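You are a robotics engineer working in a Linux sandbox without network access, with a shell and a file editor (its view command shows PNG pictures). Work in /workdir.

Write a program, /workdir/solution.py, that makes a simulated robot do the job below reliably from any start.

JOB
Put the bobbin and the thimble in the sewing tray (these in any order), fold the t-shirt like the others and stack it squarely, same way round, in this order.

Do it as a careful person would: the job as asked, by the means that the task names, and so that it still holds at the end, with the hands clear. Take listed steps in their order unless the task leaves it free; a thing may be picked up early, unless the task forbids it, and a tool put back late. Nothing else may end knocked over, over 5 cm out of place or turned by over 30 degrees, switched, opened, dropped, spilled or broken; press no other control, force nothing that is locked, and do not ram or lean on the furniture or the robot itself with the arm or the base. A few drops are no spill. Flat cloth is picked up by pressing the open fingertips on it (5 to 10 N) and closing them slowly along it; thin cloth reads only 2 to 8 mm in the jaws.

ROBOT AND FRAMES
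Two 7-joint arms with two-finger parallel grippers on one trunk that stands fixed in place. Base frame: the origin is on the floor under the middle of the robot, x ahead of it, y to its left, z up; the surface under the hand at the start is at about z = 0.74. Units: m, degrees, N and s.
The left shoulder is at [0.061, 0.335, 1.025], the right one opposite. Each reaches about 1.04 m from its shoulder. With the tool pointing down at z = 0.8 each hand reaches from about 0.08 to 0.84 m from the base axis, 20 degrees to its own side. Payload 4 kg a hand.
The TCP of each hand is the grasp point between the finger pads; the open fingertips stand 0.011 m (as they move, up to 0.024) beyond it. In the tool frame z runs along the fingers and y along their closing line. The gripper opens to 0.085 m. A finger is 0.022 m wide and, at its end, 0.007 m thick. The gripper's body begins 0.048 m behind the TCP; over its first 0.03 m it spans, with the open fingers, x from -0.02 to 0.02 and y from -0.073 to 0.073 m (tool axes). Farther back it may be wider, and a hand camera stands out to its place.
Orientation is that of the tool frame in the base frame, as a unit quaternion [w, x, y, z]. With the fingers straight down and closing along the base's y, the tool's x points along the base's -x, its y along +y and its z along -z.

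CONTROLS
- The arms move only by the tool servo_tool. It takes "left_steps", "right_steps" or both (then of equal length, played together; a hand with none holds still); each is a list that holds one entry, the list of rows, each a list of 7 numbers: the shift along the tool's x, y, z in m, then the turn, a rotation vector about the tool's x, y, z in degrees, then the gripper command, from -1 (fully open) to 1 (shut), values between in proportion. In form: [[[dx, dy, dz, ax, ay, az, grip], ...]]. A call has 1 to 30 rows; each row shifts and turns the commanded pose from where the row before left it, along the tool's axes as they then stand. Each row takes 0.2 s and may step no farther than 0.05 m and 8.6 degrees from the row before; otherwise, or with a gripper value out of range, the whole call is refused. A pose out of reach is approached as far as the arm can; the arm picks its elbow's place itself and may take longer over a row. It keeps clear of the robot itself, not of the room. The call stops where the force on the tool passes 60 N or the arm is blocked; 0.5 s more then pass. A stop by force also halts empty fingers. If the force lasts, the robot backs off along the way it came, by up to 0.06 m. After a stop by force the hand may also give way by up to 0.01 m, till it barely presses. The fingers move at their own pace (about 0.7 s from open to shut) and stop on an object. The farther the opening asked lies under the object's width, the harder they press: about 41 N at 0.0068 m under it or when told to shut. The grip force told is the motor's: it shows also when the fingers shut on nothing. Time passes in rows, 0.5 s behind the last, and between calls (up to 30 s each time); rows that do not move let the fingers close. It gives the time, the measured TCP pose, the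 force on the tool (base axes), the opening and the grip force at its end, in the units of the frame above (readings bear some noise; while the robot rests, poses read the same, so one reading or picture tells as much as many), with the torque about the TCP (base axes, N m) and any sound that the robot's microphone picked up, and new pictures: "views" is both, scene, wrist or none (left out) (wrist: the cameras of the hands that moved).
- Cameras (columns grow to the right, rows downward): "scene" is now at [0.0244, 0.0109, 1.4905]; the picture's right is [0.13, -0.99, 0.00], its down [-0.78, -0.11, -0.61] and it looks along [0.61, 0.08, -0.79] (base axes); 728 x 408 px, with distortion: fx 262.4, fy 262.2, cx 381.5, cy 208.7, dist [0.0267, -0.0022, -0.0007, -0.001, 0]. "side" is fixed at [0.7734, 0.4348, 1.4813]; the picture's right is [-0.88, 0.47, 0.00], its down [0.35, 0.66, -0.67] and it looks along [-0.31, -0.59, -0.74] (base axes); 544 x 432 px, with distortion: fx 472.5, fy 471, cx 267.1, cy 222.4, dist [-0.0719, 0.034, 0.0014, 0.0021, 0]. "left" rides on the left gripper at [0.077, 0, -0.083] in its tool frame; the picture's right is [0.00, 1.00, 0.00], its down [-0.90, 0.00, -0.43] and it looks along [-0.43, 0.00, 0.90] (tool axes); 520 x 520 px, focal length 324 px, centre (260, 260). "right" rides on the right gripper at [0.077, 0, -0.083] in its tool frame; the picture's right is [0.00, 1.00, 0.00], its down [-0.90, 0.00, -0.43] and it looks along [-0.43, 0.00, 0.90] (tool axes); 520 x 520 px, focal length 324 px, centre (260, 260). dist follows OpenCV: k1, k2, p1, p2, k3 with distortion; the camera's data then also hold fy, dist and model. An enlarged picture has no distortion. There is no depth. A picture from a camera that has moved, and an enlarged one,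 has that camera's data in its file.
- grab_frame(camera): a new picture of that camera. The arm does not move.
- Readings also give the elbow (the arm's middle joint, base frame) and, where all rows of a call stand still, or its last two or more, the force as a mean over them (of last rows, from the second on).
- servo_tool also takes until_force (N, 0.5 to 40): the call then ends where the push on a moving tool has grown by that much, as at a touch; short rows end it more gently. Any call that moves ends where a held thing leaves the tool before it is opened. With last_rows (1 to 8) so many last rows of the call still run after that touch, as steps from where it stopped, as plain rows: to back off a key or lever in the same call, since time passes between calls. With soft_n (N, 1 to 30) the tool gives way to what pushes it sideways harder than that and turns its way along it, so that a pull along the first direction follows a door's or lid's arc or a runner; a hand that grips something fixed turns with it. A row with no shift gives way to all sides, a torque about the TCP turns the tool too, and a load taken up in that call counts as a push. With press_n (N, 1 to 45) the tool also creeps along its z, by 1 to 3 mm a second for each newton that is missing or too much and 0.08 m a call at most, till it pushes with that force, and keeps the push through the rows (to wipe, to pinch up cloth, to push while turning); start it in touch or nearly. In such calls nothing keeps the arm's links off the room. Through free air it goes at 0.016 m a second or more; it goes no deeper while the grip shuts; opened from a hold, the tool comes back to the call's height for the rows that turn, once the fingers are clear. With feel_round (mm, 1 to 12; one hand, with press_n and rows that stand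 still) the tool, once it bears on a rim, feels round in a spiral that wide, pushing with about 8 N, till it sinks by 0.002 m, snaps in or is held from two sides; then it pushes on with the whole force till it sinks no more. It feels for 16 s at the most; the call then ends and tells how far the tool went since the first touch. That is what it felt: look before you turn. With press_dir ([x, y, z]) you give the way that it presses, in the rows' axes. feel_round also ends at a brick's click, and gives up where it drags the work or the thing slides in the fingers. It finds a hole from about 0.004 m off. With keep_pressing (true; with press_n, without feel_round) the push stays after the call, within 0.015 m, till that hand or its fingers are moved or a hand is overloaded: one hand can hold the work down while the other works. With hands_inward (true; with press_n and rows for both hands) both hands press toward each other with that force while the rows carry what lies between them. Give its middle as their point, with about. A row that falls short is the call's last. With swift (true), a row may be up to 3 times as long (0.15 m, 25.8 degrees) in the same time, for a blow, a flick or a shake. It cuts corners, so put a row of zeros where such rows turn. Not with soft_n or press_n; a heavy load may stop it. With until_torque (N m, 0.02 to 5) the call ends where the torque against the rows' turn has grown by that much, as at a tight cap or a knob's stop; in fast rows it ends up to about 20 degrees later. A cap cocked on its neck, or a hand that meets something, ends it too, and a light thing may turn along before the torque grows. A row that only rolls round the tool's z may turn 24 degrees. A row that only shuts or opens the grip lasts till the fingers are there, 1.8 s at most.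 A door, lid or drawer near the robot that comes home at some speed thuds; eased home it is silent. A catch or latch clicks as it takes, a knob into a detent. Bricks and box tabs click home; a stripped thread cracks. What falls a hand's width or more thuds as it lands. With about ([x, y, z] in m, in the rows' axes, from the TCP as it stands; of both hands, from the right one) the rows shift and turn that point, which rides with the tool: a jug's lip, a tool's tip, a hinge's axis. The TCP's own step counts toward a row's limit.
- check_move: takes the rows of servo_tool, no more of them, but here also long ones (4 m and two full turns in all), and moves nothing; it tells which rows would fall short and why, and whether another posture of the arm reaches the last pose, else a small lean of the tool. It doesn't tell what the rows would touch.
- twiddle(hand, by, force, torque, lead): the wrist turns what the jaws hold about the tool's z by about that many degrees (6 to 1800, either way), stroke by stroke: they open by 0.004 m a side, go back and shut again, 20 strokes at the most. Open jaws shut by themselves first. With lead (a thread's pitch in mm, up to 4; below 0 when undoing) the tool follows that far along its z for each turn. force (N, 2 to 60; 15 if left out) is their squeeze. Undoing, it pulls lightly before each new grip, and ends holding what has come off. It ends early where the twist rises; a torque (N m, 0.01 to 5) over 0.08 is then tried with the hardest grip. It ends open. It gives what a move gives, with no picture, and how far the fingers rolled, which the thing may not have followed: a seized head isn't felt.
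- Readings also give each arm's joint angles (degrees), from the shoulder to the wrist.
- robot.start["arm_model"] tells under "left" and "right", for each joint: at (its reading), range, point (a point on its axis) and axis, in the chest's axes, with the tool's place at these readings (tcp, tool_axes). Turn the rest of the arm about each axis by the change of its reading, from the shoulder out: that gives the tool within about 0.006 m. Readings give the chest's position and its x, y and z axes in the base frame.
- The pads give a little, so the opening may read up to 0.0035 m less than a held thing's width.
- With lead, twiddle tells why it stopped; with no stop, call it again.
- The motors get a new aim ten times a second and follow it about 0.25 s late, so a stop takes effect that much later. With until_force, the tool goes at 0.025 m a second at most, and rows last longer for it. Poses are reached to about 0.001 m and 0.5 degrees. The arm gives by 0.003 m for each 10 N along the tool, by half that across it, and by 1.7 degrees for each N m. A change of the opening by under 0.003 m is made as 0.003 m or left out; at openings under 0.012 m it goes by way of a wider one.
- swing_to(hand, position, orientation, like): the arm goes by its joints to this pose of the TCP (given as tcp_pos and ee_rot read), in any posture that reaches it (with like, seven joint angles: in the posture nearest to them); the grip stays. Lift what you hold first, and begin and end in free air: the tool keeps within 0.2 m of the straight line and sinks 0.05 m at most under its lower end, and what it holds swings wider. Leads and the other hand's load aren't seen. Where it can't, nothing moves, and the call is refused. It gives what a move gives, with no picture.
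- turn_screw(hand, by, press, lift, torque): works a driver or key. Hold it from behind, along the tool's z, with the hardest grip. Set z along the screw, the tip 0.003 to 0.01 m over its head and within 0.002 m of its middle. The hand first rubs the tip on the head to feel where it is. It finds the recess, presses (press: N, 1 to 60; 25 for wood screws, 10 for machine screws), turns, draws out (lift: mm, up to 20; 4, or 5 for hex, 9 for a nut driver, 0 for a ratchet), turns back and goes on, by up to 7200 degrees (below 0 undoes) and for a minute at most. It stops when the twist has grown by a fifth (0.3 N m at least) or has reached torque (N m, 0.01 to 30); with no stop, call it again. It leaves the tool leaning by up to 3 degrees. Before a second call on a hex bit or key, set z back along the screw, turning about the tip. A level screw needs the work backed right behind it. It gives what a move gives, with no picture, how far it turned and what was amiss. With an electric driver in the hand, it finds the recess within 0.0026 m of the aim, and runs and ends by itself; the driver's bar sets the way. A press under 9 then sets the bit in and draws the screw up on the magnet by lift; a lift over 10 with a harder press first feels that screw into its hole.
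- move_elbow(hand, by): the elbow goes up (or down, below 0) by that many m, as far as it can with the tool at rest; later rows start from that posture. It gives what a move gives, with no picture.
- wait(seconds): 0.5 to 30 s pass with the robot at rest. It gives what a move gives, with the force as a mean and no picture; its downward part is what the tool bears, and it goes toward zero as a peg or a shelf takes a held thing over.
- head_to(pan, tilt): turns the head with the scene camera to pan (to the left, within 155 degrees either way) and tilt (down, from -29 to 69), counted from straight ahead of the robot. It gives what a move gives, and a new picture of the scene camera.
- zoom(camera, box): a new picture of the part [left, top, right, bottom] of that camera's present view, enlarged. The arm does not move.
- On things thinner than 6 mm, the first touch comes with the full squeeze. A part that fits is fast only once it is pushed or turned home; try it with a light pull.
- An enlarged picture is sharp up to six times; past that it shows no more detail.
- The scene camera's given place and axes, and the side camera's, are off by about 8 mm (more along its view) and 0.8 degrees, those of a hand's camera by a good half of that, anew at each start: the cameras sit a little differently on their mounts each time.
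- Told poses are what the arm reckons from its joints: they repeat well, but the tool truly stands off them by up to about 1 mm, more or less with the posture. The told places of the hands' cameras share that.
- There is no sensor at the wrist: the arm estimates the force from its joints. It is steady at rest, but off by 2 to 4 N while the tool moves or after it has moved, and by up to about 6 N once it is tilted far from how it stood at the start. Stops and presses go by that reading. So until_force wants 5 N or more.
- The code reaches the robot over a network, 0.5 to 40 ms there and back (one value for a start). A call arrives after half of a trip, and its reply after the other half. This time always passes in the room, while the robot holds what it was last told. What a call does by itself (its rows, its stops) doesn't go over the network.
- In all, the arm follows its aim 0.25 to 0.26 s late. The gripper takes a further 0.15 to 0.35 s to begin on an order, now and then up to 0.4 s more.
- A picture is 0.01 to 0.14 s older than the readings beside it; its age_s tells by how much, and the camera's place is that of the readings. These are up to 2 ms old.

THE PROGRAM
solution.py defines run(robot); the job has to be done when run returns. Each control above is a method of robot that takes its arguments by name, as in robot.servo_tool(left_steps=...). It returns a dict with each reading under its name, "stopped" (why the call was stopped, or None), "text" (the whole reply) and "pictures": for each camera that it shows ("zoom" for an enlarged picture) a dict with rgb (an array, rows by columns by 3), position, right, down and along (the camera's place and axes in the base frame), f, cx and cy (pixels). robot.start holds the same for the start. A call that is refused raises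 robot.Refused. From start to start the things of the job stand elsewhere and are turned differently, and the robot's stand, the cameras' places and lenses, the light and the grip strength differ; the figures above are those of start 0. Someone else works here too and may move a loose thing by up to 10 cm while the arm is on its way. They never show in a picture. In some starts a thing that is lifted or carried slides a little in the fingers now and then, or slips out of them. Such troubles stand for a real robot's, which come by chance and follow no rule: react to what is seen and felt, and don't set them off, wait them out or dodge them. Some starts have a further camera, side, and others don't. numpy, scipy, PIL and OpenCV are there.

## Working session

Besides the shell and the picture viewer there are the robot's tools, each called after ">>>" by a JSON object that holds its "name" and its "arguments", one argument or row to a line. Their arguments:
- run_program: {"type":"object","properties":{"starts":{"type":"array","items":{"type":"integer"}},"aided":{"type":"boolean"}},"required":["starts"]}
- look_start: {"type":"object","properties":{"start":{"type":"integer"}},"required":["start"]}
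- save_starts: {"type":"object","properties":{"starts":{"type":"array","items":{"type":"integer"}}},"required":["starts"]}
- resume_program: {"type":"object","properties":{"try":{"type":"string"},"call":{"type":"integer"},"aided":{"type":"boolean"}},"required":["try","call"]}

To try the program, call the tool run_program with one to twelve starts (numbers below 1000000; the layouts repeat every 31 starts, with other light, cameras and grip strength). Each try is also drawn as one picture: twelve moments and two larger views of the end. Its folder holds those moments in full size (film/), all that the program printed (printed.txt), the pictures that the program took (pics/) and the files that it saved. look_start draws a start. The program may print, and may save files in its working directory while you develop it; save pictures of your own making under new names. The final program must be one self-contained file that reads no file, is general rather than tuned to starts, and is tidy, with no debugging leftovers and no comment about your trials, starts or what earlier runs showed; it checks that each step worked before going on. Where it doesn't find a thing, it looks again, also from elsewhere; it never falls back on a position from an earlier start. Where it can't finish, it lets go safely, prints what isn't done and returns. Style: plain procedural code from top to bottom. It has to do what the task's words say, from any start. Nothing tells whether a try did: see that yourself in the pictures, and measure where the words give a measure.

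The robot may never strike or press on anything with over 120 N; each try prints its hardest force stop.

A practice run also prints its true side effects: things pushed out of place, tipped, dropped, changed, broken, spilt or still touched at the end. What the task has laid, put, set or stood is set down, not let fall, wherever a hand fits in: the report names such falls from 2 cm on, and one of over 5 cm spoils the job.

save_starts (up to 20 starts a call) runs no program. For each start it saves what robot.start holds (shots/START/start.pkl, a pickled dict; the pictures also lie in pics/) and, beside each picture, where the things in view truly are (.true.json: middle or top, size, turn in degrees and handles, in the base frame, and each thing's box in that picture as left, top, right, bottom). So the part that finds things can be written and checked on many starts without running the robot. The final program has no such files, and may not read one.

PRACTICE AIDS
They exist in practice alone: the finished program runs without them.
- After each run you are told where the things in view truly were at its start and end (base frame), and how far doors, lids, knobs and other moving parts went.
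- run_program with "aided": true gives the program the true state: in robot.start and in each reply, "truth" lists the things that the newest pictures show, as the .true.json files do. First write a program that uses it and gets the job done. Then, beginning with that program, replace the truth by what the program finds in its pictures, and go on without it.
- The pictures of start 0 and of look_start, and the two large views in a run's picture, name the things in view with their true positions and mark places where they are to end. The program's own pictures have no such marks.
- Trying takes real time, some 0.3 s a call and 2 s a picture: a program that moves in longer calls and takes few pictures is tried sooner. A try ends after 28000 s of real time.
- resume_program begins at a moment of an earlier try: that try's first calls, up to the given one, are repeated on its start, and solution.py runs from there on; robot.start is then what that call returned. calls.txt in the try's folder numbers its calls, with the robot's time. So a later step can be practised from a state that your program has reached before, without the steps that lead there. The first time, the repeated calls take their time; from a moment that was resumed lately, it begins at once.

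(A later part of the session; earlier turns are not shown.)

```bash
cd /workdir && wc -l src/*.py dev/*.py && cat src/a_base.py
```

```text
   461 src/a_base.py
   165 src/b_sight.py
   222 src/c_scene.py
   131 src/d_parts.py
   289 src/e_shirt.py
   261 src/e_zfold.py
    26 src/f_run.py
    44 dev/e1.py
    39 dev/e2.py
    55 dev/e3.py
    33 dev/e3a.py
    82 dev/e4.py
    58 dev/e5.py
    41 dev/exp.py
    76 dev/hooks.py
    36 dev/k1.py
   107 dev/lib0.py
    38 dev/lib1.py
    40 dev/lib2.py
     4 dev/var.py
   149 dev/x0.py
  2357 total
import itertools

import numpy as np
import cv2
from scipy import ndimage
from scipy.optimize import least_squares
from scipy.spatial import cKDTree
from scipy.spatial.transform import Rotation

HANDS = ("left", "right")
TABLE_Z = 0.74
TIP = 0.024                  # shut fingertips beyond the TCP
WRIST = 0.31                 # wrist joint behind the TCP
ARM_REACH = 0.729            # from the shoulder to the wrist joint
UNSAFE = 1000.0              # the cost of a way that is not safe
STRAIGHT_DOWN = np.diag([-1.0, 1.0, -1.0])

state = {}


class GiveUp(Exception):
    """A step failed and there is no way left to put it right."""


# ---------------------------------------------------------------- geometry

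def heading(degrees):
    a = np.radians(degrees)
    return np.stack([np.cos(a), np.sin(a)], -1)


def bearing(v):
    v = np.asarray(v)
    return np.degrees(np.arctan2(v[..., 1], v[..., 0]))


def wrap(degrees, period=360.0):
    return (degrees + period / 2) % period - period / 2


def norm(v):
    return np.linalg.norm(v, axis=-1)


def at_height(xy, height):
    """The point that far above the table."""
    xy = np.asarray(xy, float)
    return np.concatenate([xy[..., :2], np.broadcast_to(TABLE_Z + np.asarray(height, float), xy.shape[:-1])[..., None]], -1)


def turn(vector):
    """Rotation matrices from rotation vectors (radians)."""
    vector = np.asarray(vector, float)
    return Rotation.from_rotvec(vector.reshape(-1, 3)).as_matrix().reshape(vector.shape[:-1] + (3, 3))


def turn_of(matrix):
    return Rotation.from_matrix(matrix.reshape(-1, 3, 3)).as_rotvec().reshape(matrix.shape[:-2] + (3,))


def tool_axes(yaw, lean=(0.0, 0.0)):
    """Fingers down, turned by yaw, then tipped by the level vector lean (degrees) toward where it points."""
    yaw, lean = np.radians(yaw), np.radians(lean)
    tilt = np.stack([lean[..., 1], -lean[..., 0], 0 * lean[..., 0]], -1)
    return turn(tilt) @ turn(np.multiply.outer(yaw, [0.0, 0.0, 1.0])) @ STRAIGHT_DOWN


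def grip_for(opening):
    return float(np.clip(1 - 2 * opening / 0.085, -1, 1))


def tip_beyond_tcp(opening):
    return float(np.sqrt(0.05713 ** 2 - (opening / 2 - 0.0049) ** 2)) - 0.0325


# ---------------------------------------------------------------- arm model

def chain(hand, joints):
    """Joint points, joint axes, TCP and tool axes for an array of joint readings."""
    model = state["model"][hand]
    angles = np.radians(joints - model["at"])
    rot = np.broadcast_to(np.eye(3), angles.shape[:-1] + (3, 3))
    shift = np.zeros(angles.shape[:-1] + (3,)) + state["chest"]
    points, axes = [], []
    for i in range(7):
        point, axis = model["point"][i], model["axis"][i]
        points.append(rot @ point + shift)
        axes.append(rot @ axis)
        k = np.cross(np.eye(3), axis)
        a = angles[..., i, None, None]
        rot = rot @ (np.eye(3) + np.sin(a) * k + (1 - np.cos(a)) * (k @ k))
        shift = points[-1] - rot @ point
    return np.stack(points, -2), np.stack(axes, -2), rot @ model["tcp"] + shift, rot @ model["tool_axes"].T


def follow(hand, joints, places, axes):
    """The joints along ways of poses (way, step, ...), moving as little as they can, as the arm does."""
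    q = np.broadcast_to(joints, (len(places), 7)).astype(float)
    track = []
    for step in range(places.shape[1]):
        for _ in range(2):
            points, directions, tcp, rot = chain(hand, q)
            jacobian = np.concatenate([np.cross(directions, tcp[:, None] - points), directions], -1)
            off = axes[:, step] @ rot.transpose(0, 2, 1)
            twist = np.stack([off[:, 2, 1] - off[:, 1, 2], off[:, 0, 2] - off[:, 2, 0], off[:, 1, 0] - off[:, 0, 1]], -1)
            error = np.concatenate([places[:, step] - tcp, twist / 2], -1)
            weights = np.linalg.solve(jacobian.transpose(0, 2, 1) @ jacobian + 1e-4 * np.eye(6), error[..., None])
            q = q + np.clip(np.degrees(jacobian @ weights)[..., 0], -25, 25)
        track.append(q)
    return np.stack(track, 1)


# A "spot" is a hand's pose as six numbers: the shut fingertips' x, y, z, then yaw and lean as in tool_axes.

def spot(xy, height, yaw, lean=(0.0, 0.0)):
    return np.array([xy[0], xy[1], TABLE_Z + height, yaw, lean[0], lean[1]], float)


def poses_of(spots):
    axes = tool_axes(spots[..., 3], spots[..., 4:6])
    return spots[..., :3] - TIP * axes[..., 2], axes


def between(a, b, steps):
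    """Even steps from a (left out) to b; a and b may be arrays of spots."""
    share = np.arange(1, steps + 1)[:, None] / steps
    return a[..., None, :] + (b - a)[..., None, :] * share


# Balls round the gripper, its camera and the wrist: x, y, z in the tool frame and radius.
HAND_BALLS = np.array([[0, 0, 0.008, 0.016], [0, 0.022, -0.04, 0.026], [0, -0.022, -0.04, 0.026],
                       [0, 0.028, -0.082, 0.032], [0, -0.028, -0.082, 0.032], [0.08, 0, -0.095, 0.026],
                       [-0.05, 0, -0.11, 0.027], [0.058, 0, -0.17, 0.032],
                       [0, 0, -0.13, 0.047], [0, 0, -0.19, 0.048], [0, 0, -0.25, 0.048], [0, 0, -0.31, 0.056]])
ARM_RADII = np.array([0.05, 0.05, 0.052, 0.072, 0.06, 0.055, 0.052])
RADII = np.concatenate([HAND_BALLS[:, 3], ARM_RADII])


def balls(hand, joints):
    """The middles of the balls that wrap the arm; their sizes are RADII."""
    points, _, tcp, rot = chain(hand, joints)
    shoulder, elbow, wrist = points[..., 1, :], points[..., 3, :], points[..., 5, :]
    arm = [wrist + (elbow - wrist) * k for k in (0.25, 0.5, 0.75, 1.0)]
    arm += [elbow + (shoulder - elbow) * k for k in (0.2, 0.4, 0.6)]
    return np.concatenate([tcp[..., None, :] + HAND_BALLS[:, :3] @ np.swapaxes(rot, -1, -2), np.stack(arm, -2)], -2)


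def margins(hand, joints, spots):
    """The room kept along ways of spots (way, step, 6) by the reach, each joint and the arm's bulk, in cm or in
    steps of 4 degrees, below 0 where the way is not safe. Also gives the joints along the ways."""
    places, axes = poses_of(spots)
    stretch = places - WRIST * axes[..., 2] - state["chest"] - state["model"][hand]["point"][1]
    length = norm(stretch)[..., None]
    track = follow(hand, joints, places - stretch * np.maximum(1 - ARM_REACH / length, 0), axes)
    low, high = state["model"][hand]["range"].T
    spare = np.minimum(track - low - [10, 10, 10, 0, 10, 8, 12], high - track - [10, 10, 10, 3, 10, 8, 12]) / 4
    spare[..., 5] = np.minimum(spare[..., 5], (track[..., 5] - 4) / 4)
    return np.concatenate([(ARM_REACH - length) * 100, spare, room_gap(balls(hand, track)) * 100], -1), track


def room_gap(middles):
    """The least gaps between an arm's balls and the table top, the walls and the tall things on the table."""
    gaps = [(middles[..., 1:, 2] - TABLE_Z - RADII[1:]).min(-1) * 4]
    for normal, offset in state["walls"]:
        gaps.append((middles[..., :2] @ normal - offset - RADII - state["doubt"]).min(-1))
    if "clutter" in state:
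        corner, cell, distances = state["clutter"]
        cells = np.moveaxis((middles[..., 1:, :] - corner) / cell, -1, 0)
        gaps.append((ndimage.map_coordinates(distances, cells, order=1, mode="nearest") - RADII[1:]).min(-1) * 2)
    return np.stack(gaps, -1)


def arms_gap(left_joints, right_joints):
    """The gap between each ball of either arm and the other arm."""
    a, b = balls("left", left_joints), balls("right", right_joints)
    squares = (a * a).sum(-1)[..., :, None] + (b * b).sum(-1)[..., None, :] - 2 * a @ np.swapaxes(b, -1, -2)
    gaps = np.sqrt(np.maximum(squares, 0)) - RADII[:, None] - RADII
    return np.concatenate([gaps.min(-1), gaps.min(-2)], -1)


def safety(ways, joints):
    """All margins (way, step, figure) of ways {hand: (way, step, 6)} played together from these joints; a hand with
    joints but no way holds still. Also gives the joints along the ways."""
    figures, tracks = [], {hand: q[None, None] for hand, q in joints.items()}
    for hand in ways:
        margin, tracks[hand] = margins(hand, joints[hand], ways[hand])
        figures.append(margin)
    if len(tracks) == 2:
        figures.append(arms_gap(tracks["left"], tracks["right"]) * 100)
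    return np.concatenate(figures, -1), tracks


def legs_of(corners, step, angle):
    """Into how many steps each leg between the corners (hand, corner, 6) has to be cut."""
    legs = np.diff(corners, axis=1)
    roll, tip = abs(legs[..., 3]), norm(legs[..., 4:6])
    turning = np.hypot(roll, tip) + 0.25 * np.minimum(roll, tip)
    return np.maximum(np.ceil(np.maximum(norm(legs[..., :3]) / step, turning / angle).max(0) - 1e-6), 1).astype(int)


def cut(corners, counts):
    return np.concatenate([between(corners[..., i, :], corners[..., i + 1, :], n) for i, n in enumerate(counts)], -2)


# A "key" is a spot and three more numbers that tell how readily it gives, in degrees: in yaw, in lean across the
# closing line and in lean along it.
FREE, LOOSE, FIRM, PINCH = (60, 40, 40), (30, 35, 35), (15, 20, 15), (10, 22, 1.5)


def key(xy, height, yaw, give, lean=(0.0, 0.0)):
    return np.r_[spot(xy, height, yaw, lean), give]


def bend(keys, others):
    """Bends the keys {hand: (key, 9)} as little as it takes to make the way through them safe, with the other hands
    at the given joints. Gives the cost, the bent spots and the joints at the first of them."""
    hands = list(keys)
    given = np.array([keys[hand] for hand in hands])
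    slack, shape = given[..., 6:], given[..., 6:].shape
    openers = [easy_pose(hand, keys[hand][0]) for hand in hands]
    joints = {**others, **{hand: opener[1] for hand, opener in zip(hands, openers)}}
    corners = np.concatenate([[opener[0][None] for opener in openers], given[..., :6]], 1)
    counts = np.r_[4, legs_of(corners[:, 1:], 0.07, 22.0)]

    def trial(changes):
        turned = changes.reshape((-1,) + shape) * slack
        bent = np.repeat(corners[None], len(turned), 0)
        bent[:, :, 1:, 3] += turned[..., 0]
        yaw = bent[:, :, 1:, 3]
        bent[:, :, 1:, 4:6] += turned[..., 1:2] * heading(yaw) + turned[..., 2:3] * heading(yaw + 90)
        bent[:, :, 0, 3] = bent[:, :, 1, 3]
        ways = cut(bent, counts)
        figures, tracks = safety({hand: ways[:, i] for i, hand in enumerate(hands)}, joints)
        figures = figures[:, 3:].reshape(len(figures), -1)
        misses = [changes, 0.4 * np.diff(turned, axis=2).reshape(len(turned), -1) / 20, 1.5 * np.minimum(figures - 1.0, 0)]
        return np.concatenate(misses, 1), figures.min(1), bent, tracks

    size = int(np.prod(shape))
    changes, shares = np.zeros(size), np.array([0, 0.03, 0.1, 0.25, 0.5, 0.75, 1.0])[:, None]
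    misses, least, bent, tracks = trial(changes[None])
    best = 0
    for _ in range(20 if misses.any() else 0):
        probes = trial(changes + np.vstack([np.zeros(size), 0.02 * np.eye(size)]))[0]
        slopes = (probes[1:] - probes[0]) / 0.02
        step = np.linalg.solve(slopes @ slopes.T + 0.5 * np.eye(size), -slopes @ probes[0])
        step *= min(1.0, 35 / max(abs(step * slack.ravel()).max(), 1e-9))
        misses, least, bent, tracks = trial(changes + shares * step)
        costs = (misses ** 2).sum(1)
        best = int(np.argmin(costs))
        changes = changes + shares[best] * step
        if costs[best] > 0.98 * costs[0]:
            break
    cost = (misses[best] ** 2).sum() + (UNSAFE if least[best] < 0 else 0)
    return cost, dict(zip(hands, bent[best, :, 1:])), {hand: tracks[hand][best, 3] for hand in hands}


def plan(options):
    """The cheapest safe way among the options {hand: [(cost, keys)]}, each also tried with the hand turned half
    round; a hand with none rests. Gives the cost, the spots, the first joints and which option each hand took."""
    others = {hand: state["rest"][hand][1] for hand in HANDS if hand not in options}
    alone = []
    for hand, choices in options.items():
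        found = []
        for number, (cost, keys) in enumerate(choices):
            keys = np.array(keys)
            rolls = keys[:, 3] - middle_yaw(hand, keys)
            half_turns = sorted(range(-720, 721, 180), key=lambda more: abs(rolls + more).max())
            for more in half_turns[:1 + (abs(rolls + half_turns[1]).max() < 175)]:
                turned = keys + more * np.eye(9)[3]
                result = bend({hand: turned}, others)
                found.append((cost + result[0], cost, turned, number, result))
        alone.append(sorted(found, key=lambda choice: choice[0]))
    best = None
    for choices in sorted(itertools.product(*alone), key=lambda choices: sum(choice[0] for choice in choices))[:6]:
        if best and best[0] < sum(choice[0] for choice in choices) + 1.0:
            break
        cost, spots, joints = choices[0][4] if others else bend({h: c[2] for h, c in zip(options, choices)}, others)
        cost += sum(choice[1] for choice in choices)
        if not best or cost < best[0]:
            best = cost, spots, joints, {hand: choice[3] for hand, choice in zip(options, choices)}
    return best


# ---------------------------------------------------------------- motion

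def note(reply):
    state["now"] = reply
    trace_note(reply)  #D
    return reply


def joints_of(hand):
    return np.array(state["now"][hand + "_joint angles"], float)


def opening(hand):
    return state["now"][hand + "_opening"]


def pose(hand):
    w, x, y, z = state["now"][hand + "_ee_rot"]
    return np.array(state["now"][hand + "_tcp_pos"], float), Rotation.from_quat([x, y, z, w]).as_matrix()


def shoulder(hand):
    return state["chest"][:2] + state["model"][hand]["point"][0][:2]


def middle_yaw(hand, xy):
    """The yaw at which the wrist's roll is in the middle of its range."""
    return bearing(np.asarray(xy)[..., :2] - shoulder(hand)) + (180 if hand == "left" else -180)


def here(hand):
    place, axes = pose(hand)
    along = axes[:, 2]
    lean = np.degrees(np.arccos(np.clip(-along[2], -1, 1))) * along[:2] / max(norm(along[:2]), 1e-9)
    yaw = bearing(-(tool_axes(0.0, lean) @ STRAIGHT_DOWN).T @ axes[:, 0])
    tip = place + TIP * along
    guess = middle_yaw(hand, tip) + joints_of(hand)[6] * (-1 if hand == "left" else 1)
    return np.array([*tip, guess + wrap(yaw - guess), *lean])


def easy_pose(hand, where):
    """A spot well within reach on the way to this one, and about the joints for it with the elbow up."""
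    side = 1 if hand == "right" else -1
    az = bearing(where[:2] - shoulder(hand))
    joints = np.array([side * az, 20, 0, 90, 0, 70, side * (where[3] - middle_yaw(hand, where))])
    return spot(shoulder(hand) + 0.48 * heading(az), 0.2, where[3]), joints


def elbow_up(hand, where):
    """The joints that hold the hand at this spot with the elbow up."""
    first, joints = easy_pose(hand, where)
    return margins(hand, joints, between(first, where, 6)[None])[1][0, -1]


def spread(goals, step=0.044):
    """Ways from the present spots through the goals {hand: spots}, in steps that a row can make."""
    corners = np.array([np.vstack([here(hand), goal]) for hand, goal in goals.items()])
    return dict(zip(goals, cut(corners, legs_of(corners, step, 8.0))))


def play(robot, ways, **options):
    """Runs the ways, with each hand's grip as last set."""
    steps = {}
    for hand, way in ways.items():
        place, axes = pose(hand)
        places, turns = poses_of(way)
        before, turns_before = np.vstack([place, places[:-1]]), np.concatenate([axes[None], turns[:-1]])
        shift = np.einsum("nji,nj->ni", turns_before, places - before)
        twist = np.degrees(turn_of(turns_before.transpose(0, 2, 1) @ turns))
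        steps[hand] = np.c_[shift, twist, np.full(len(way), state["grip"][hand])].tolist()
    count = len(next(iter(ways.values())))
    for first in range(0, count, 30):
        given = {key: value for key, value in options.items() if key != "views" or first + 30 >= count}
        reply = note(robot.servo_tool(**{hand + "_steps": [rows[first:first + 30]] for hand, rows in steps.items()}, **given))
        if reply["stopped"]:
            break
    return reply


def hold_still(robot, openings, rows=1, **options):
    """Rows that only set the fingers of these hands; an opening of 0 shuts them."""
    for hand, width in openings.items():
        state["grip"][hand] = grip_for(width)
    steps = {hand + "_steps": [[[0, 0, 0, 0, 0, 0, state["grip"][hand]]] * rows] for hand in openings}
    return note(robot.servo_tool(**steps, **options))


def glide(robot, goals, step=0.044, **options):
    """Straight legs through the goals {hand: spots}. Gives why the arms stopped short, or None."""
    return play(robot, spread(goals, step), **options)["stopped"]


def stretch_of(spots, first, last=None):
    return {hand: way[first:last] for hand, way in spots.items()}


def raised(where, by):
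    return where + by * np.eye(len(where))[2]


def drawn_back(where, by):
    """The spot that far back along the fingers."""
    return where - by * np.r_[tool_axes(where[3], where[4:6])[:, 2], np.zeros(len(where) - 3)]


def swing(robot, hand, joints, where=None, splits=2):
    """One swing by the joints, in two halves if the robot finds no way."""
    place, axes = chain(hand, joints)[2:] if where is None else poses_of(where)
    x, y, z, w = Rotation.from_matrix(axes).as_quat()
    try:
        reply = note(robot.swing_to(hand=hand, position=place.tolist(), orientation=[w, x, y, z], like=joints.tolist()))
    except robot.Refused as e:
        trace("refused", hand, joints_of(hand), joints, str(e))  #D
        return splits > 0 and swing(robot, hand, (joints + joints_of(hand)) / 2, None, splits - 1) \
            and swing(robot, hand, joints, where, splits - 1)
    if reply["stopped"]: trace("swing stopped", hand, joints, reply["stopped"])  #D
    return not reply["stopped"]


def swings_between(hand, joints, end):
    """The joints to swing through from these joints {hand: joints} to end, with the arm lifted at either end where
    that keeps it clearer. Gives their cost, the room that they keep and the joints."""
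    start, lift, options = joints[hand], np.eye(7)[1], []
    lack = min(room_gap(balls(hand, start[None])).min(), 0)
    for first, last in ((0, 0), (0, 14), (14, 0), (14, 14), (0, 26), (26, 0), (26, 26)):
        stops = [start - first * lift] * (first > 0) + [end - last * lift] * (last > 0) + [end]
        way = {**joints, hand: cut(np.array([start] + stops), [16] * len(stops))[1:-2]}
        room = min(room_gap(balls(hand, way[hand])).min() - lack, 0.012)
        apart = min(arms_gap(way["left"], way["right"]).min(), 0.012)
        options.append((0.003 * len(stops) + 3 * (0.012 - room) + 0.012 - apart, room, stops))
        if min(room, apart) > (0.0 if lack else 0.01):
            break
    return min(options, key=lambda option: option[0])


def travel(robot, goals):
    """Swings empty hands to the goals {hand: (spot, joints)} and a hand with none to its rest, by way of the rests
    where the way is not clear. A swing keeps clear of the other arm by itself, but not of the room."""
    goals = {**state["rest"], **goals}
    for attempt in range(3):
        plans = []
        for resting in ([], ["left"], ["right"], ["left", "right"], ["right", "left"])[3 * min(attempt, 1):]:
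            for order in (HANDS, HANDS[::-1]):
                joints, swings, total, least = {hand: joints_of(hand) for hand in HANDS}, [], 0.0, 1.0
                for hand, (where, end) in [(h, state["rest"][h]) for h in resting] + [(h, goals[h]) for h in order]:
                    if abs(end - joints[hand]).max() > 1.5:
                        cost, room, stops = swings_between(hand, joints, end)
                        swings += [(hand, stop, None) for stop in stops[:-1]] + [(hand, end, where)]
                        joints[hand], total, least = end, total + cost, min(least, room)
                plans.append((total, least, swings))
            if min(plan[0] for plan in plans) < 0.013:
                break
        total, least, swings = min(plans, key=lambda plan: plan[0])
        if total > 0.03: trace("tight travel", total, least, [(h, e.round()) for h, e, w in swings])  #D
        if least > -0.03 and all(swing(robot, *one) for one in swings):
            return
        for hand in HANDS:
            glide(robot, {hand: [drawn_back(here(hand), 0.04)]})
    raise GiveUp("the arms found no clear way")


def set_out(robot, route):
    """Brings the hands to the first spots of a planned route and gives its spots."""
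    cost, spots, joints, _ = route
    if cost >= UNSAFE:
        raise GiveUp("the work is out of the arms' safe reach")
    travel(robot, {hand: (spots[hand][0], joints[hand]) for hand in spots})
    return spots


def begin(robot):
    start = note(robot.start)
    state["chest"] = np.array(start["chest position"], float)
    state["model"] = {hand: {key: np.array(value, float) for key, value in start["arm_model"][hand].items()} for hand in HANDS}
    for model in state["model"].values():
        model["axis"] /= norm(model["axis"])[:, None]
    state["grip"] = {hand: -1.0 for hand in HANDS}
    state["walls"], state["doubt"], state["mount"], state["casts"] = [], 0.03, {}, {}
```

```bash
cd /workdir && cat src/e_shirt.py
```

```text
# ---------------------------------------------------------------- seeing the shirt

# The flat shirt's outline in shirt coordinates: across from its middle line, and up from its hem.
HALF_SHIRT = np.array([(0.119, 0), (0.119, 0.205), (0.153, 0.187), (0.2, 0.243), (0.118, 0.295), (0.046, 0.32), (0.02, 0.31)])
SHIRT = np.vstack([HALF_SHIRT, HALF_SHIRT[::-1] * [-1, 1]])
HEM_CORNER, SLEEVE_TIP = HALF_SHIRT[0], HALF_SHIRT[3]
SHIRT_MIDDLE = np.array([0, 0.16])

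# A "lie" tells how the shirt lies: where the middle of its hem is, and the direction of its collar.


def placed(points, origin, angle):
    """Shirt coordinates on the table."""
    points = np.asarray(points, float)
    return origin + points[..., :1] * heading(angle - 90) + points[..., 1:2] * heading(angle)


def unplaced(points, origin, angle):
    return (points - origin) @ np.array([heading(angle - 90), heading(angle)]).T


def along_edges(polygon, gap=0.003):
    ends = np.roll(polygon, -1, 0)
    return np.vstack([between(a, b, max(int(norm(b - a) / gap), 1)) for a, b in zip(polygon, ends)])


def shirt_outline(views, near, level, on_pile=False):
    """The outline of the largest piece of cloth near that place, anticlockwise in steps of 1 mm, or None."""
    grid = grid_round(near, 0.33, 0.001)
    cloth = agreed(views, "cloth", at_height(grid, level)) > 0.5 if views else np.zeros(grid.shape[:2], bool)
    cloth &= on_table(grid, 0.05) > 0
    if not on_pile:
        hidden = True
        for view in views:
            gaps = [box_gap(behind(view, grid, level, height), state["pile"]) for height in (0.005, PILE_HEIGHT)]
            hidden &= (np.minimum(*gaps) < 0.006) | np.isnan(sample(view, "cloth", at_height(grid, level)))
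        cloth &= ~hidden
    cloth = cv2.morphologyEx(cloth.astype(np.uint8), cv2.MORPH_OPEN, np.ones((4, 4) if on_pile else (5, 5)))
    outlines = [o for o in cv2.findContours(cloth, cv2.RETR_EXTERNAL, cv2.CHAIN_APPROX_NONE)[0] if cv2.contourArea(o) > 5000]
    if not outlines:
        return None
    columns, rows = max(outlines, key=cv2.contourArea)[:, 0].T
    points = ndimage.gaussian_filter1d(grid[rows, columns], 1.2, axis=0, mode="wrap")
    if cv2.contourArea(points.astype(np.float32), oriented=True) < 0:
        points = points[::-1]
    run = np.r_[0, np.cumsum(norm(np.diff(points, axis=0)))]
    return np.stack([np.interp(np.arange(0, run[-1], 0.001), run, values) for values in points.T], -1)


def see_shirt(robot, near, angle, distance, level, on_pile=False):
    """Looks at the shirt from both sides of that direction, and from elsewhere if need be. Gives outline and views."""
    for wider in (0.0, 0.1, 0.2):
        views = []
        for side in (-1, 1):
            way = side * heading(angle + 450 * wider)
            views += look(robot, near + (0.03 + wider) * way, distance, angle, -12 * way)
        outline = shirt_outline(views, near, level, on_pile)
        if outline is not None:
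            return outline, views
    raise GiveUp("the shirt is not to be seen")


def fit_shape(shape, outline, lie=None):
    """Lays the shape's points on the outline, from the given lie or else from all round. Gives the lie and how far
    each point is from the outline."""
    tree, fits = cKDTree(outline), []
    starts = [lie] if lie else [(outline.mean(0) - placed(shape.mean(0), 0, a), a) for a in np.arange(0.0, 360.0, 30.0)]
    for origin, angle in starts:
        for _ in range(40):
            points = placed(shape, origin, angle)
            misses, nearest = tree.query(points)
            weights = 1 / (1 + (misses / (2 * np.median(misses) + 0.001)) ** 2)
            a, b = np.average(points, 0, weights), np.average(outline[nearest], 0, weights)
            p, q = points - a, outline[nearest] - b
            change = np.degrees(np.arctan2(weights @ (p[:, 0] * q[:, 1] - p[:, 1] * q[:, 0]), weights @ (p * q).sum(1)))
            origin, angle = placed(origin - a, b, change + 90), angle + change
        fits.append((misses.mean() + cKDTree(points).query(outline[::3])[0].mean(), (origin, wrap(angle)), misses))
    return min(fits, key=lambda fit: fit[0])[1:]


def corners_of(outline, span=18):
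    """The outline's outward corners, sharpest first: how far it turns there, its tip and its two edges' directions."""
    back, ahead = np.roll(outline, span, 0) - outline, np.roll(outline, -span, 0) - outline
    turns = wrap(bearing(ahead) - bearing(-back))
    peaks = np.nonzero((turns == ndimage.maximum_filter1d(turns, 2 * span, mode="wrap")) & (turns > 35))[0]
    corners = []
    for i in peaks[np.argsort(-turns[peaks])]:
        edges = [bearing(outline[(i + way * (span + 4)) % len(outline)] - outline[(i + way * 4) % len(outline)]) for way in (-1, 1)]
        corners.append((turns[i], outline[i], edges))
    return corners


# A "bite" is a place to pinch an edge: the middle between the open fingers, the direction out of the cloth, and the
# opening. The outer finger comes down just beside the cloth.

def bite_at(outline, point, outward, width, deeper=0.0):
    local = unplaced(outline, point, outward)
    near = (abs(local[:, 0]) < 0.005) & (abs(local[:, 1]) < 0.035)
    edge = local[near, 1][np.argsort(abs(local[near, 1]))[:10]].mean() if near.any() else 0.0
    return point + (edge + 0.003 - deeper - width / 2) * heading(outward), outward, width


def corner_bites(outline, corner, width, inset, deeper=0.0):
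    """The bites on the two edges of a corner."""
    _, tip, edges = corner
    return [bite_at(outline, tip + inset * heading(edge), edge + way, width, deeper) for edge, way in zip(edges, (90, -90))]


def crowding(bite):
    """A cost for a bite whose outer finger comes down close to the tray or the pile."""
    place, outward, width = bite
    finger = place + (width / 2 + 0.005) * heading(outward) + np.outer([-0.011, 0.011], heading(outward + 90))
    return 1500 * max(0.015 - min(box_gap(finger, state[name]).min() for name in ("tray", "pile")), 0)


def seen_closer(views, outline, corner):
    """The outline and the corner as the camera nearest to that corner shows them."""
    view = min(views, key=lambda view: norm(view["position"][:2] - corner[1]))
    own = shirt_outline([view], outline.mean(0), 0.003)
    same = [other for other in corners_of(own) if norm(other[1] - corner[1]) < 0.012] if own is not None else []
    return (own, same[0]) if same else (outline, corner)


# ---------------------------------------------------------------- holding cloth

HOLDING = 0.0012             # the least opening of fingers that have cloth between them


def pinch(robot, hand, where, bite, force=7):
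    """Presses the open fingers on the cloth and shuts them; after a miss, again a little farther in."""
    _, outward, width = bite
    for attempt in range(3):
        if attempt:
            width, where = width + 0.005, where - np.r_[0.005 * heading(outward), 0, 0, 0, 0]
            hold_still(robot, {hand: width})
            glide(robot, {hand: [raised(here(hand), 0.015), raised(where, 0.015), where]}, 0.02)
        hold_still(robot, {hand: width}, 2, press_n=force + 2 * attempt)
        hold_still(robot, {hand: 0}, press_n=force + 2 * attempt)
        trace("pinch", hand, here(hand), opening(hand), state["now"][hand + "_grip_force"])  #D
        if opening(hand) >= HOLDING:
            return True
    return False


def taking_keys(bite, first, away, height):
    """The four keys by which one of two hands comes to its bite: the first hand pinches at key 1, the second at
    key 3, and each keeps off in the direction away meanwhile."""
    place, outward, _ = bite
    yaw, aside = outward + 90, place + 0.05 * away
    if first:
        return [key(place, 0.11, yaw, LOOSE), key(place, height, yaw, PINCH),
                key(place, height + 0.006, yaw, LOOSE), key(place, height + 0.006, yaw, LOOSE)]
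    return [key(aside, 0.14, yaw, FREE), key(aside, 0.12, yaw, FREE), key(place, 0.06, yaw, LOOSE), key(place, height, yaw, PINCH)]


def take_cloth(robot, route, bites, force=7, slide=0.0):
    """Sets out on a route that begins with the taking keys, and pinches. Gives its spots, or None after a miss."""
    spots = set_out(robot, route)
    for hand in spots:
        state["grip"][hand] = grip_for(bites[hand][route[3][hand]][2])
    for hand, (first, last) in zip(spots, ((1, 2), (2, 4))):
        where = spots[hand][last - 1]
        lean = norm(where[4:])
        where[:3] += np.r_[0.007 * where[4:] / max(lean, 15), 0.011 * np.sin(np.radians(lean))]
        bite = bites[hand][route[3][hand]]
        beside = np.r_[slide * heading(bite[1]), 0, 0, 0, 0]
        coming = np.array([raised(beside, 0.03), raised(beside, 0.002 if slide else 0.01)])
        legs = {h: np.insert(way, -1, way[-1] + coming * (h == hand), 0) for h, way in stretch_of(spots, first, last).items()}
        if glide(robot, legs) or not pinch(robot, hand, where, bite, force):
            let_go(robot, spots)
            return None
    return spots


def carry(robot, goals, step=0.03):
    """Moves hands that hold cloth; tells whether all still do at the end."""
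    stopped = glide(robot, goals, step)
    trace("carry", stopped, [opening(hand) for hand in goals])  #D
    return not stopped and all(opening(hand) > HOLDING / 2 for hand in goals)


def let_go(robot, hands, onward=None, width=0.02):
    """Opens the fingers a little and leaves by the given spots, or else straight up."""
    hold_still(robot, {hand: width for hand in hands})
    glide(robot, onward or {hand: [raised(here(hand), max(TABLE_Z + 0.1 - here(hand)[2], 0.02))] for hand in hands}, 0.025)
    hold_still(robot, {hand: 0.06 for hand in hands})


def leaving_keys(last, comb=None):
    """Back along the fingers or else low along the level vector comb, to lay the pinched edge down; then up."""
    back = drawn_back(last, 0.025) if comb is None else raised(last, T("combup", 0.01)) + np.r_[comb, np.zeros(7)]
    return [back, np.r_[back[:2], back[2] + 0.11, back[3:6], FREE]]


# ---------------------------------------------------------------- laying the shirt flat

GRIPS = np.array([(-0.187, 0.238), (-0.108, 0.011)])      # where a sleeve and the hem below it are held
HANG = 0.385                 # height of the hands from which the shirt just reaches the table


def choose_lies():
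    """Lies that have room for the flat shirt within good reach, the best first."""
    angle = state["table"][0]
    centres = grid_round(state["middle"], 0.45, 0.01).reshape(-1, 2)
    centres = centres[on_table(centres) > 0.15]
    rim, fits = along_edges(SHIRT, 0.015) - SHIRT_MIDDLE, []
    rim = np.vstack([rim, 0.6 * rim[::4], 0.2 * rim[::16]])
    for a in angle + np.arange(55.0, 136.0, 5.0):
        points = placed(rim, centres[:, None], a)
        room = free_room(points).min(1)
        start = placed(GRIPS - SHIRT_MIDDLE, centres[:, None], a) + (HANG + 0.04) * heading(a - 90 + T("phi", 10))
        swept = np.minimum.reduce([on_table(start, None) - 0.04, clutter_gap(start) - 0.05, box_gap(start, state["pile"])]).min(1)
        far = [norm(placed(point - SHIRT_MIDDLE, centres, a) - shoulder(hand)) for hand, point in zip(HANDS, (SLEEVE_TIP, HEM_CORNER))]
        cost = 150 * np.maximum(0.015 - room, 0) + 40 * np.maximum(0.03 - room, 0) + 300 * np.maximum(-room, 0) - 60 * np.minimum(swept, 0)
        cost += sum((np.maximum(reach - 0.7, 0) / 0.15) ** 2 for reach in far) + ((a - angle - 100) / 50) ** 2
        best = cost.argmin()
        fits.append((cost[best], centres[best] - 0.16 * heading(a), a, room[best], swept[best]))
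    fits.sort(key=lambda fit: fit[0])
    trace("lies", fits[0])  #D
    return [fit[1:3] for fit in fits[:4]]


def lay_flat(robot, corners, lie):
    """Takes the shirt by two corners {hand: (outline, corner)}, lets it hang out and lays it down toward the robot."""
    tips = np.array([corners[hand][1][1] for hand in HANDS])
    line, middle = bearing(tips[0] - tips[1]), tips.mean(0)
    ends = placed(GRIPS, *lie)
    turned = wrap(bearing(ends[0] - ends[1]) - line)
    far = heading(lie[1] - 90 + T("phi", 10))
    lower = (ends @ far - (ends @ far).min()) * T("tilt", 1.0)
    drag = T("drag", 0.05)
    options, bites = {}, {}
    for i, (hand, side) in enumerate(zip(HANDS, (1, -1))):
        bites[hand] = sorted(corner_bites(*corners[hand], T("w0", 0.02), T("in0", 0.011), T("deep0", 0.0015)), key=lambda bite: abs(wrap(bite[1] - line, 180)))[:1]
        keys = taking_keys(bites[hand][0], i == 0, side * heading(line), 0.004)
        yaw, top = keys[0][3], HANG - lower[i]
        keys[1][4:6] = T("lean0", 0) * heading(bites[hand][0][1] - 90) * (i == 0)
        apart = side * norm(ends[0] - ends[1]) / 2
        keys += [key(middle + 0.95 * apart * heading(line + turned / 2) - 0.04 * far, 0.19, yaw + turned / 2, LOOSE),
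                 key(middle + ends[i] - ends.mean(0), top + 0.03, yaw + turned, FREE),
                 key(ends[i] + (top + drag) * far, top + 0.02, yaw + turned, FREE),
                 key(ends[i] + (top + drag * 0.6) * far, top, yaw + turned, FREE)]
        keys += [key(ends[i] + (max(h - lower[i], 0) + drag * 0.6 * h / HANG) * far, 0.008 + max(h - lower[i], 0), yaw + turned, give)
                 for h, give in ((0.2, LOOSE), (max(lower.max(), 0.03), LOOSE), (0, FIRM))]
        options[hand] = [(0, keys + leaving_keys(keys[-1]))]
    route = plan(options)
    trace_route("lay", route)  #D
    if route[0] >= UNSAFE:
        return False
    spots = take_cloth(robot, route, bites, 7, T("slide", 0.014))
    if spots is None:
        return True
    if carry(robot, stretch_of(spots, 4, 7), 0.04):
        hold_still(robot, {hand: 0 for hand in HANDS}, 3)
        if carry(robot, stretch_of(spots, 7, 11), 0.026):
            let_go(robot, HANDS, stretch_of(spots, 11))
            return True
    glide(robot, stretch_of(spots, 10, 11), 0.03)
    let_go(robot, HANDS)
    return True


def spread_shirt(robot):
    """Gets the shirt to lie flat on its front. Gives its lie and outline."""
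    lies = choose_lies()
    near = state["heap"]
    outline, views = see_shirt(robot, near, state["table"][0] + 90, 0.3, 0.003)
    for attempt in range(4):
        corners = corners_of(outline)
        pairs = [(a, b) for a, b in itertools.permutations(corners[:5], 2)
                 if (a[1] - b[1]) @ heading(state["table"][0] + 90) > 0 and norm(a[1] - b[1]) > 0.12]
        if not pairs:
            raise GiveUp("the shirt shows no corners to take it by")
        pair = max(pairs, key=lambda pair: pair[0][0] + pair[1][0] - 300 * (pair[0][1] + pair[1][1]) @ heading(state["table"][0]))
        trace_top("heap", views, outline, [c[1] for c in pair], [c[0] for c in corners])  #D
        for lie in lies:
            if lay_flat(robot, {hand: seen_closer(views, outline, corner) for hand, corner in zip(HANDS, pair)}, lie):
                break
        else:
            raise GiveUp("the shirt is out of the arms' safe reach")
        outline, views = see_shirt(robot, placed(SHIRT_MIDDLE, *lie), lie[1], 0.42, 0.003)
        lie, misses = fit_shape(along_edges(SHIRT), outline)
        trace_top("flat", views, outline, placed(along_edges(SHIRT), *lie), (lie, misses.mean(), misses.max()))  #D
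        if misses.mean() < 0.012:
            return lie, outline
        raise GiveUp("not flat")  #D
    raise GiveUp("the shirt would not lie flat")
```

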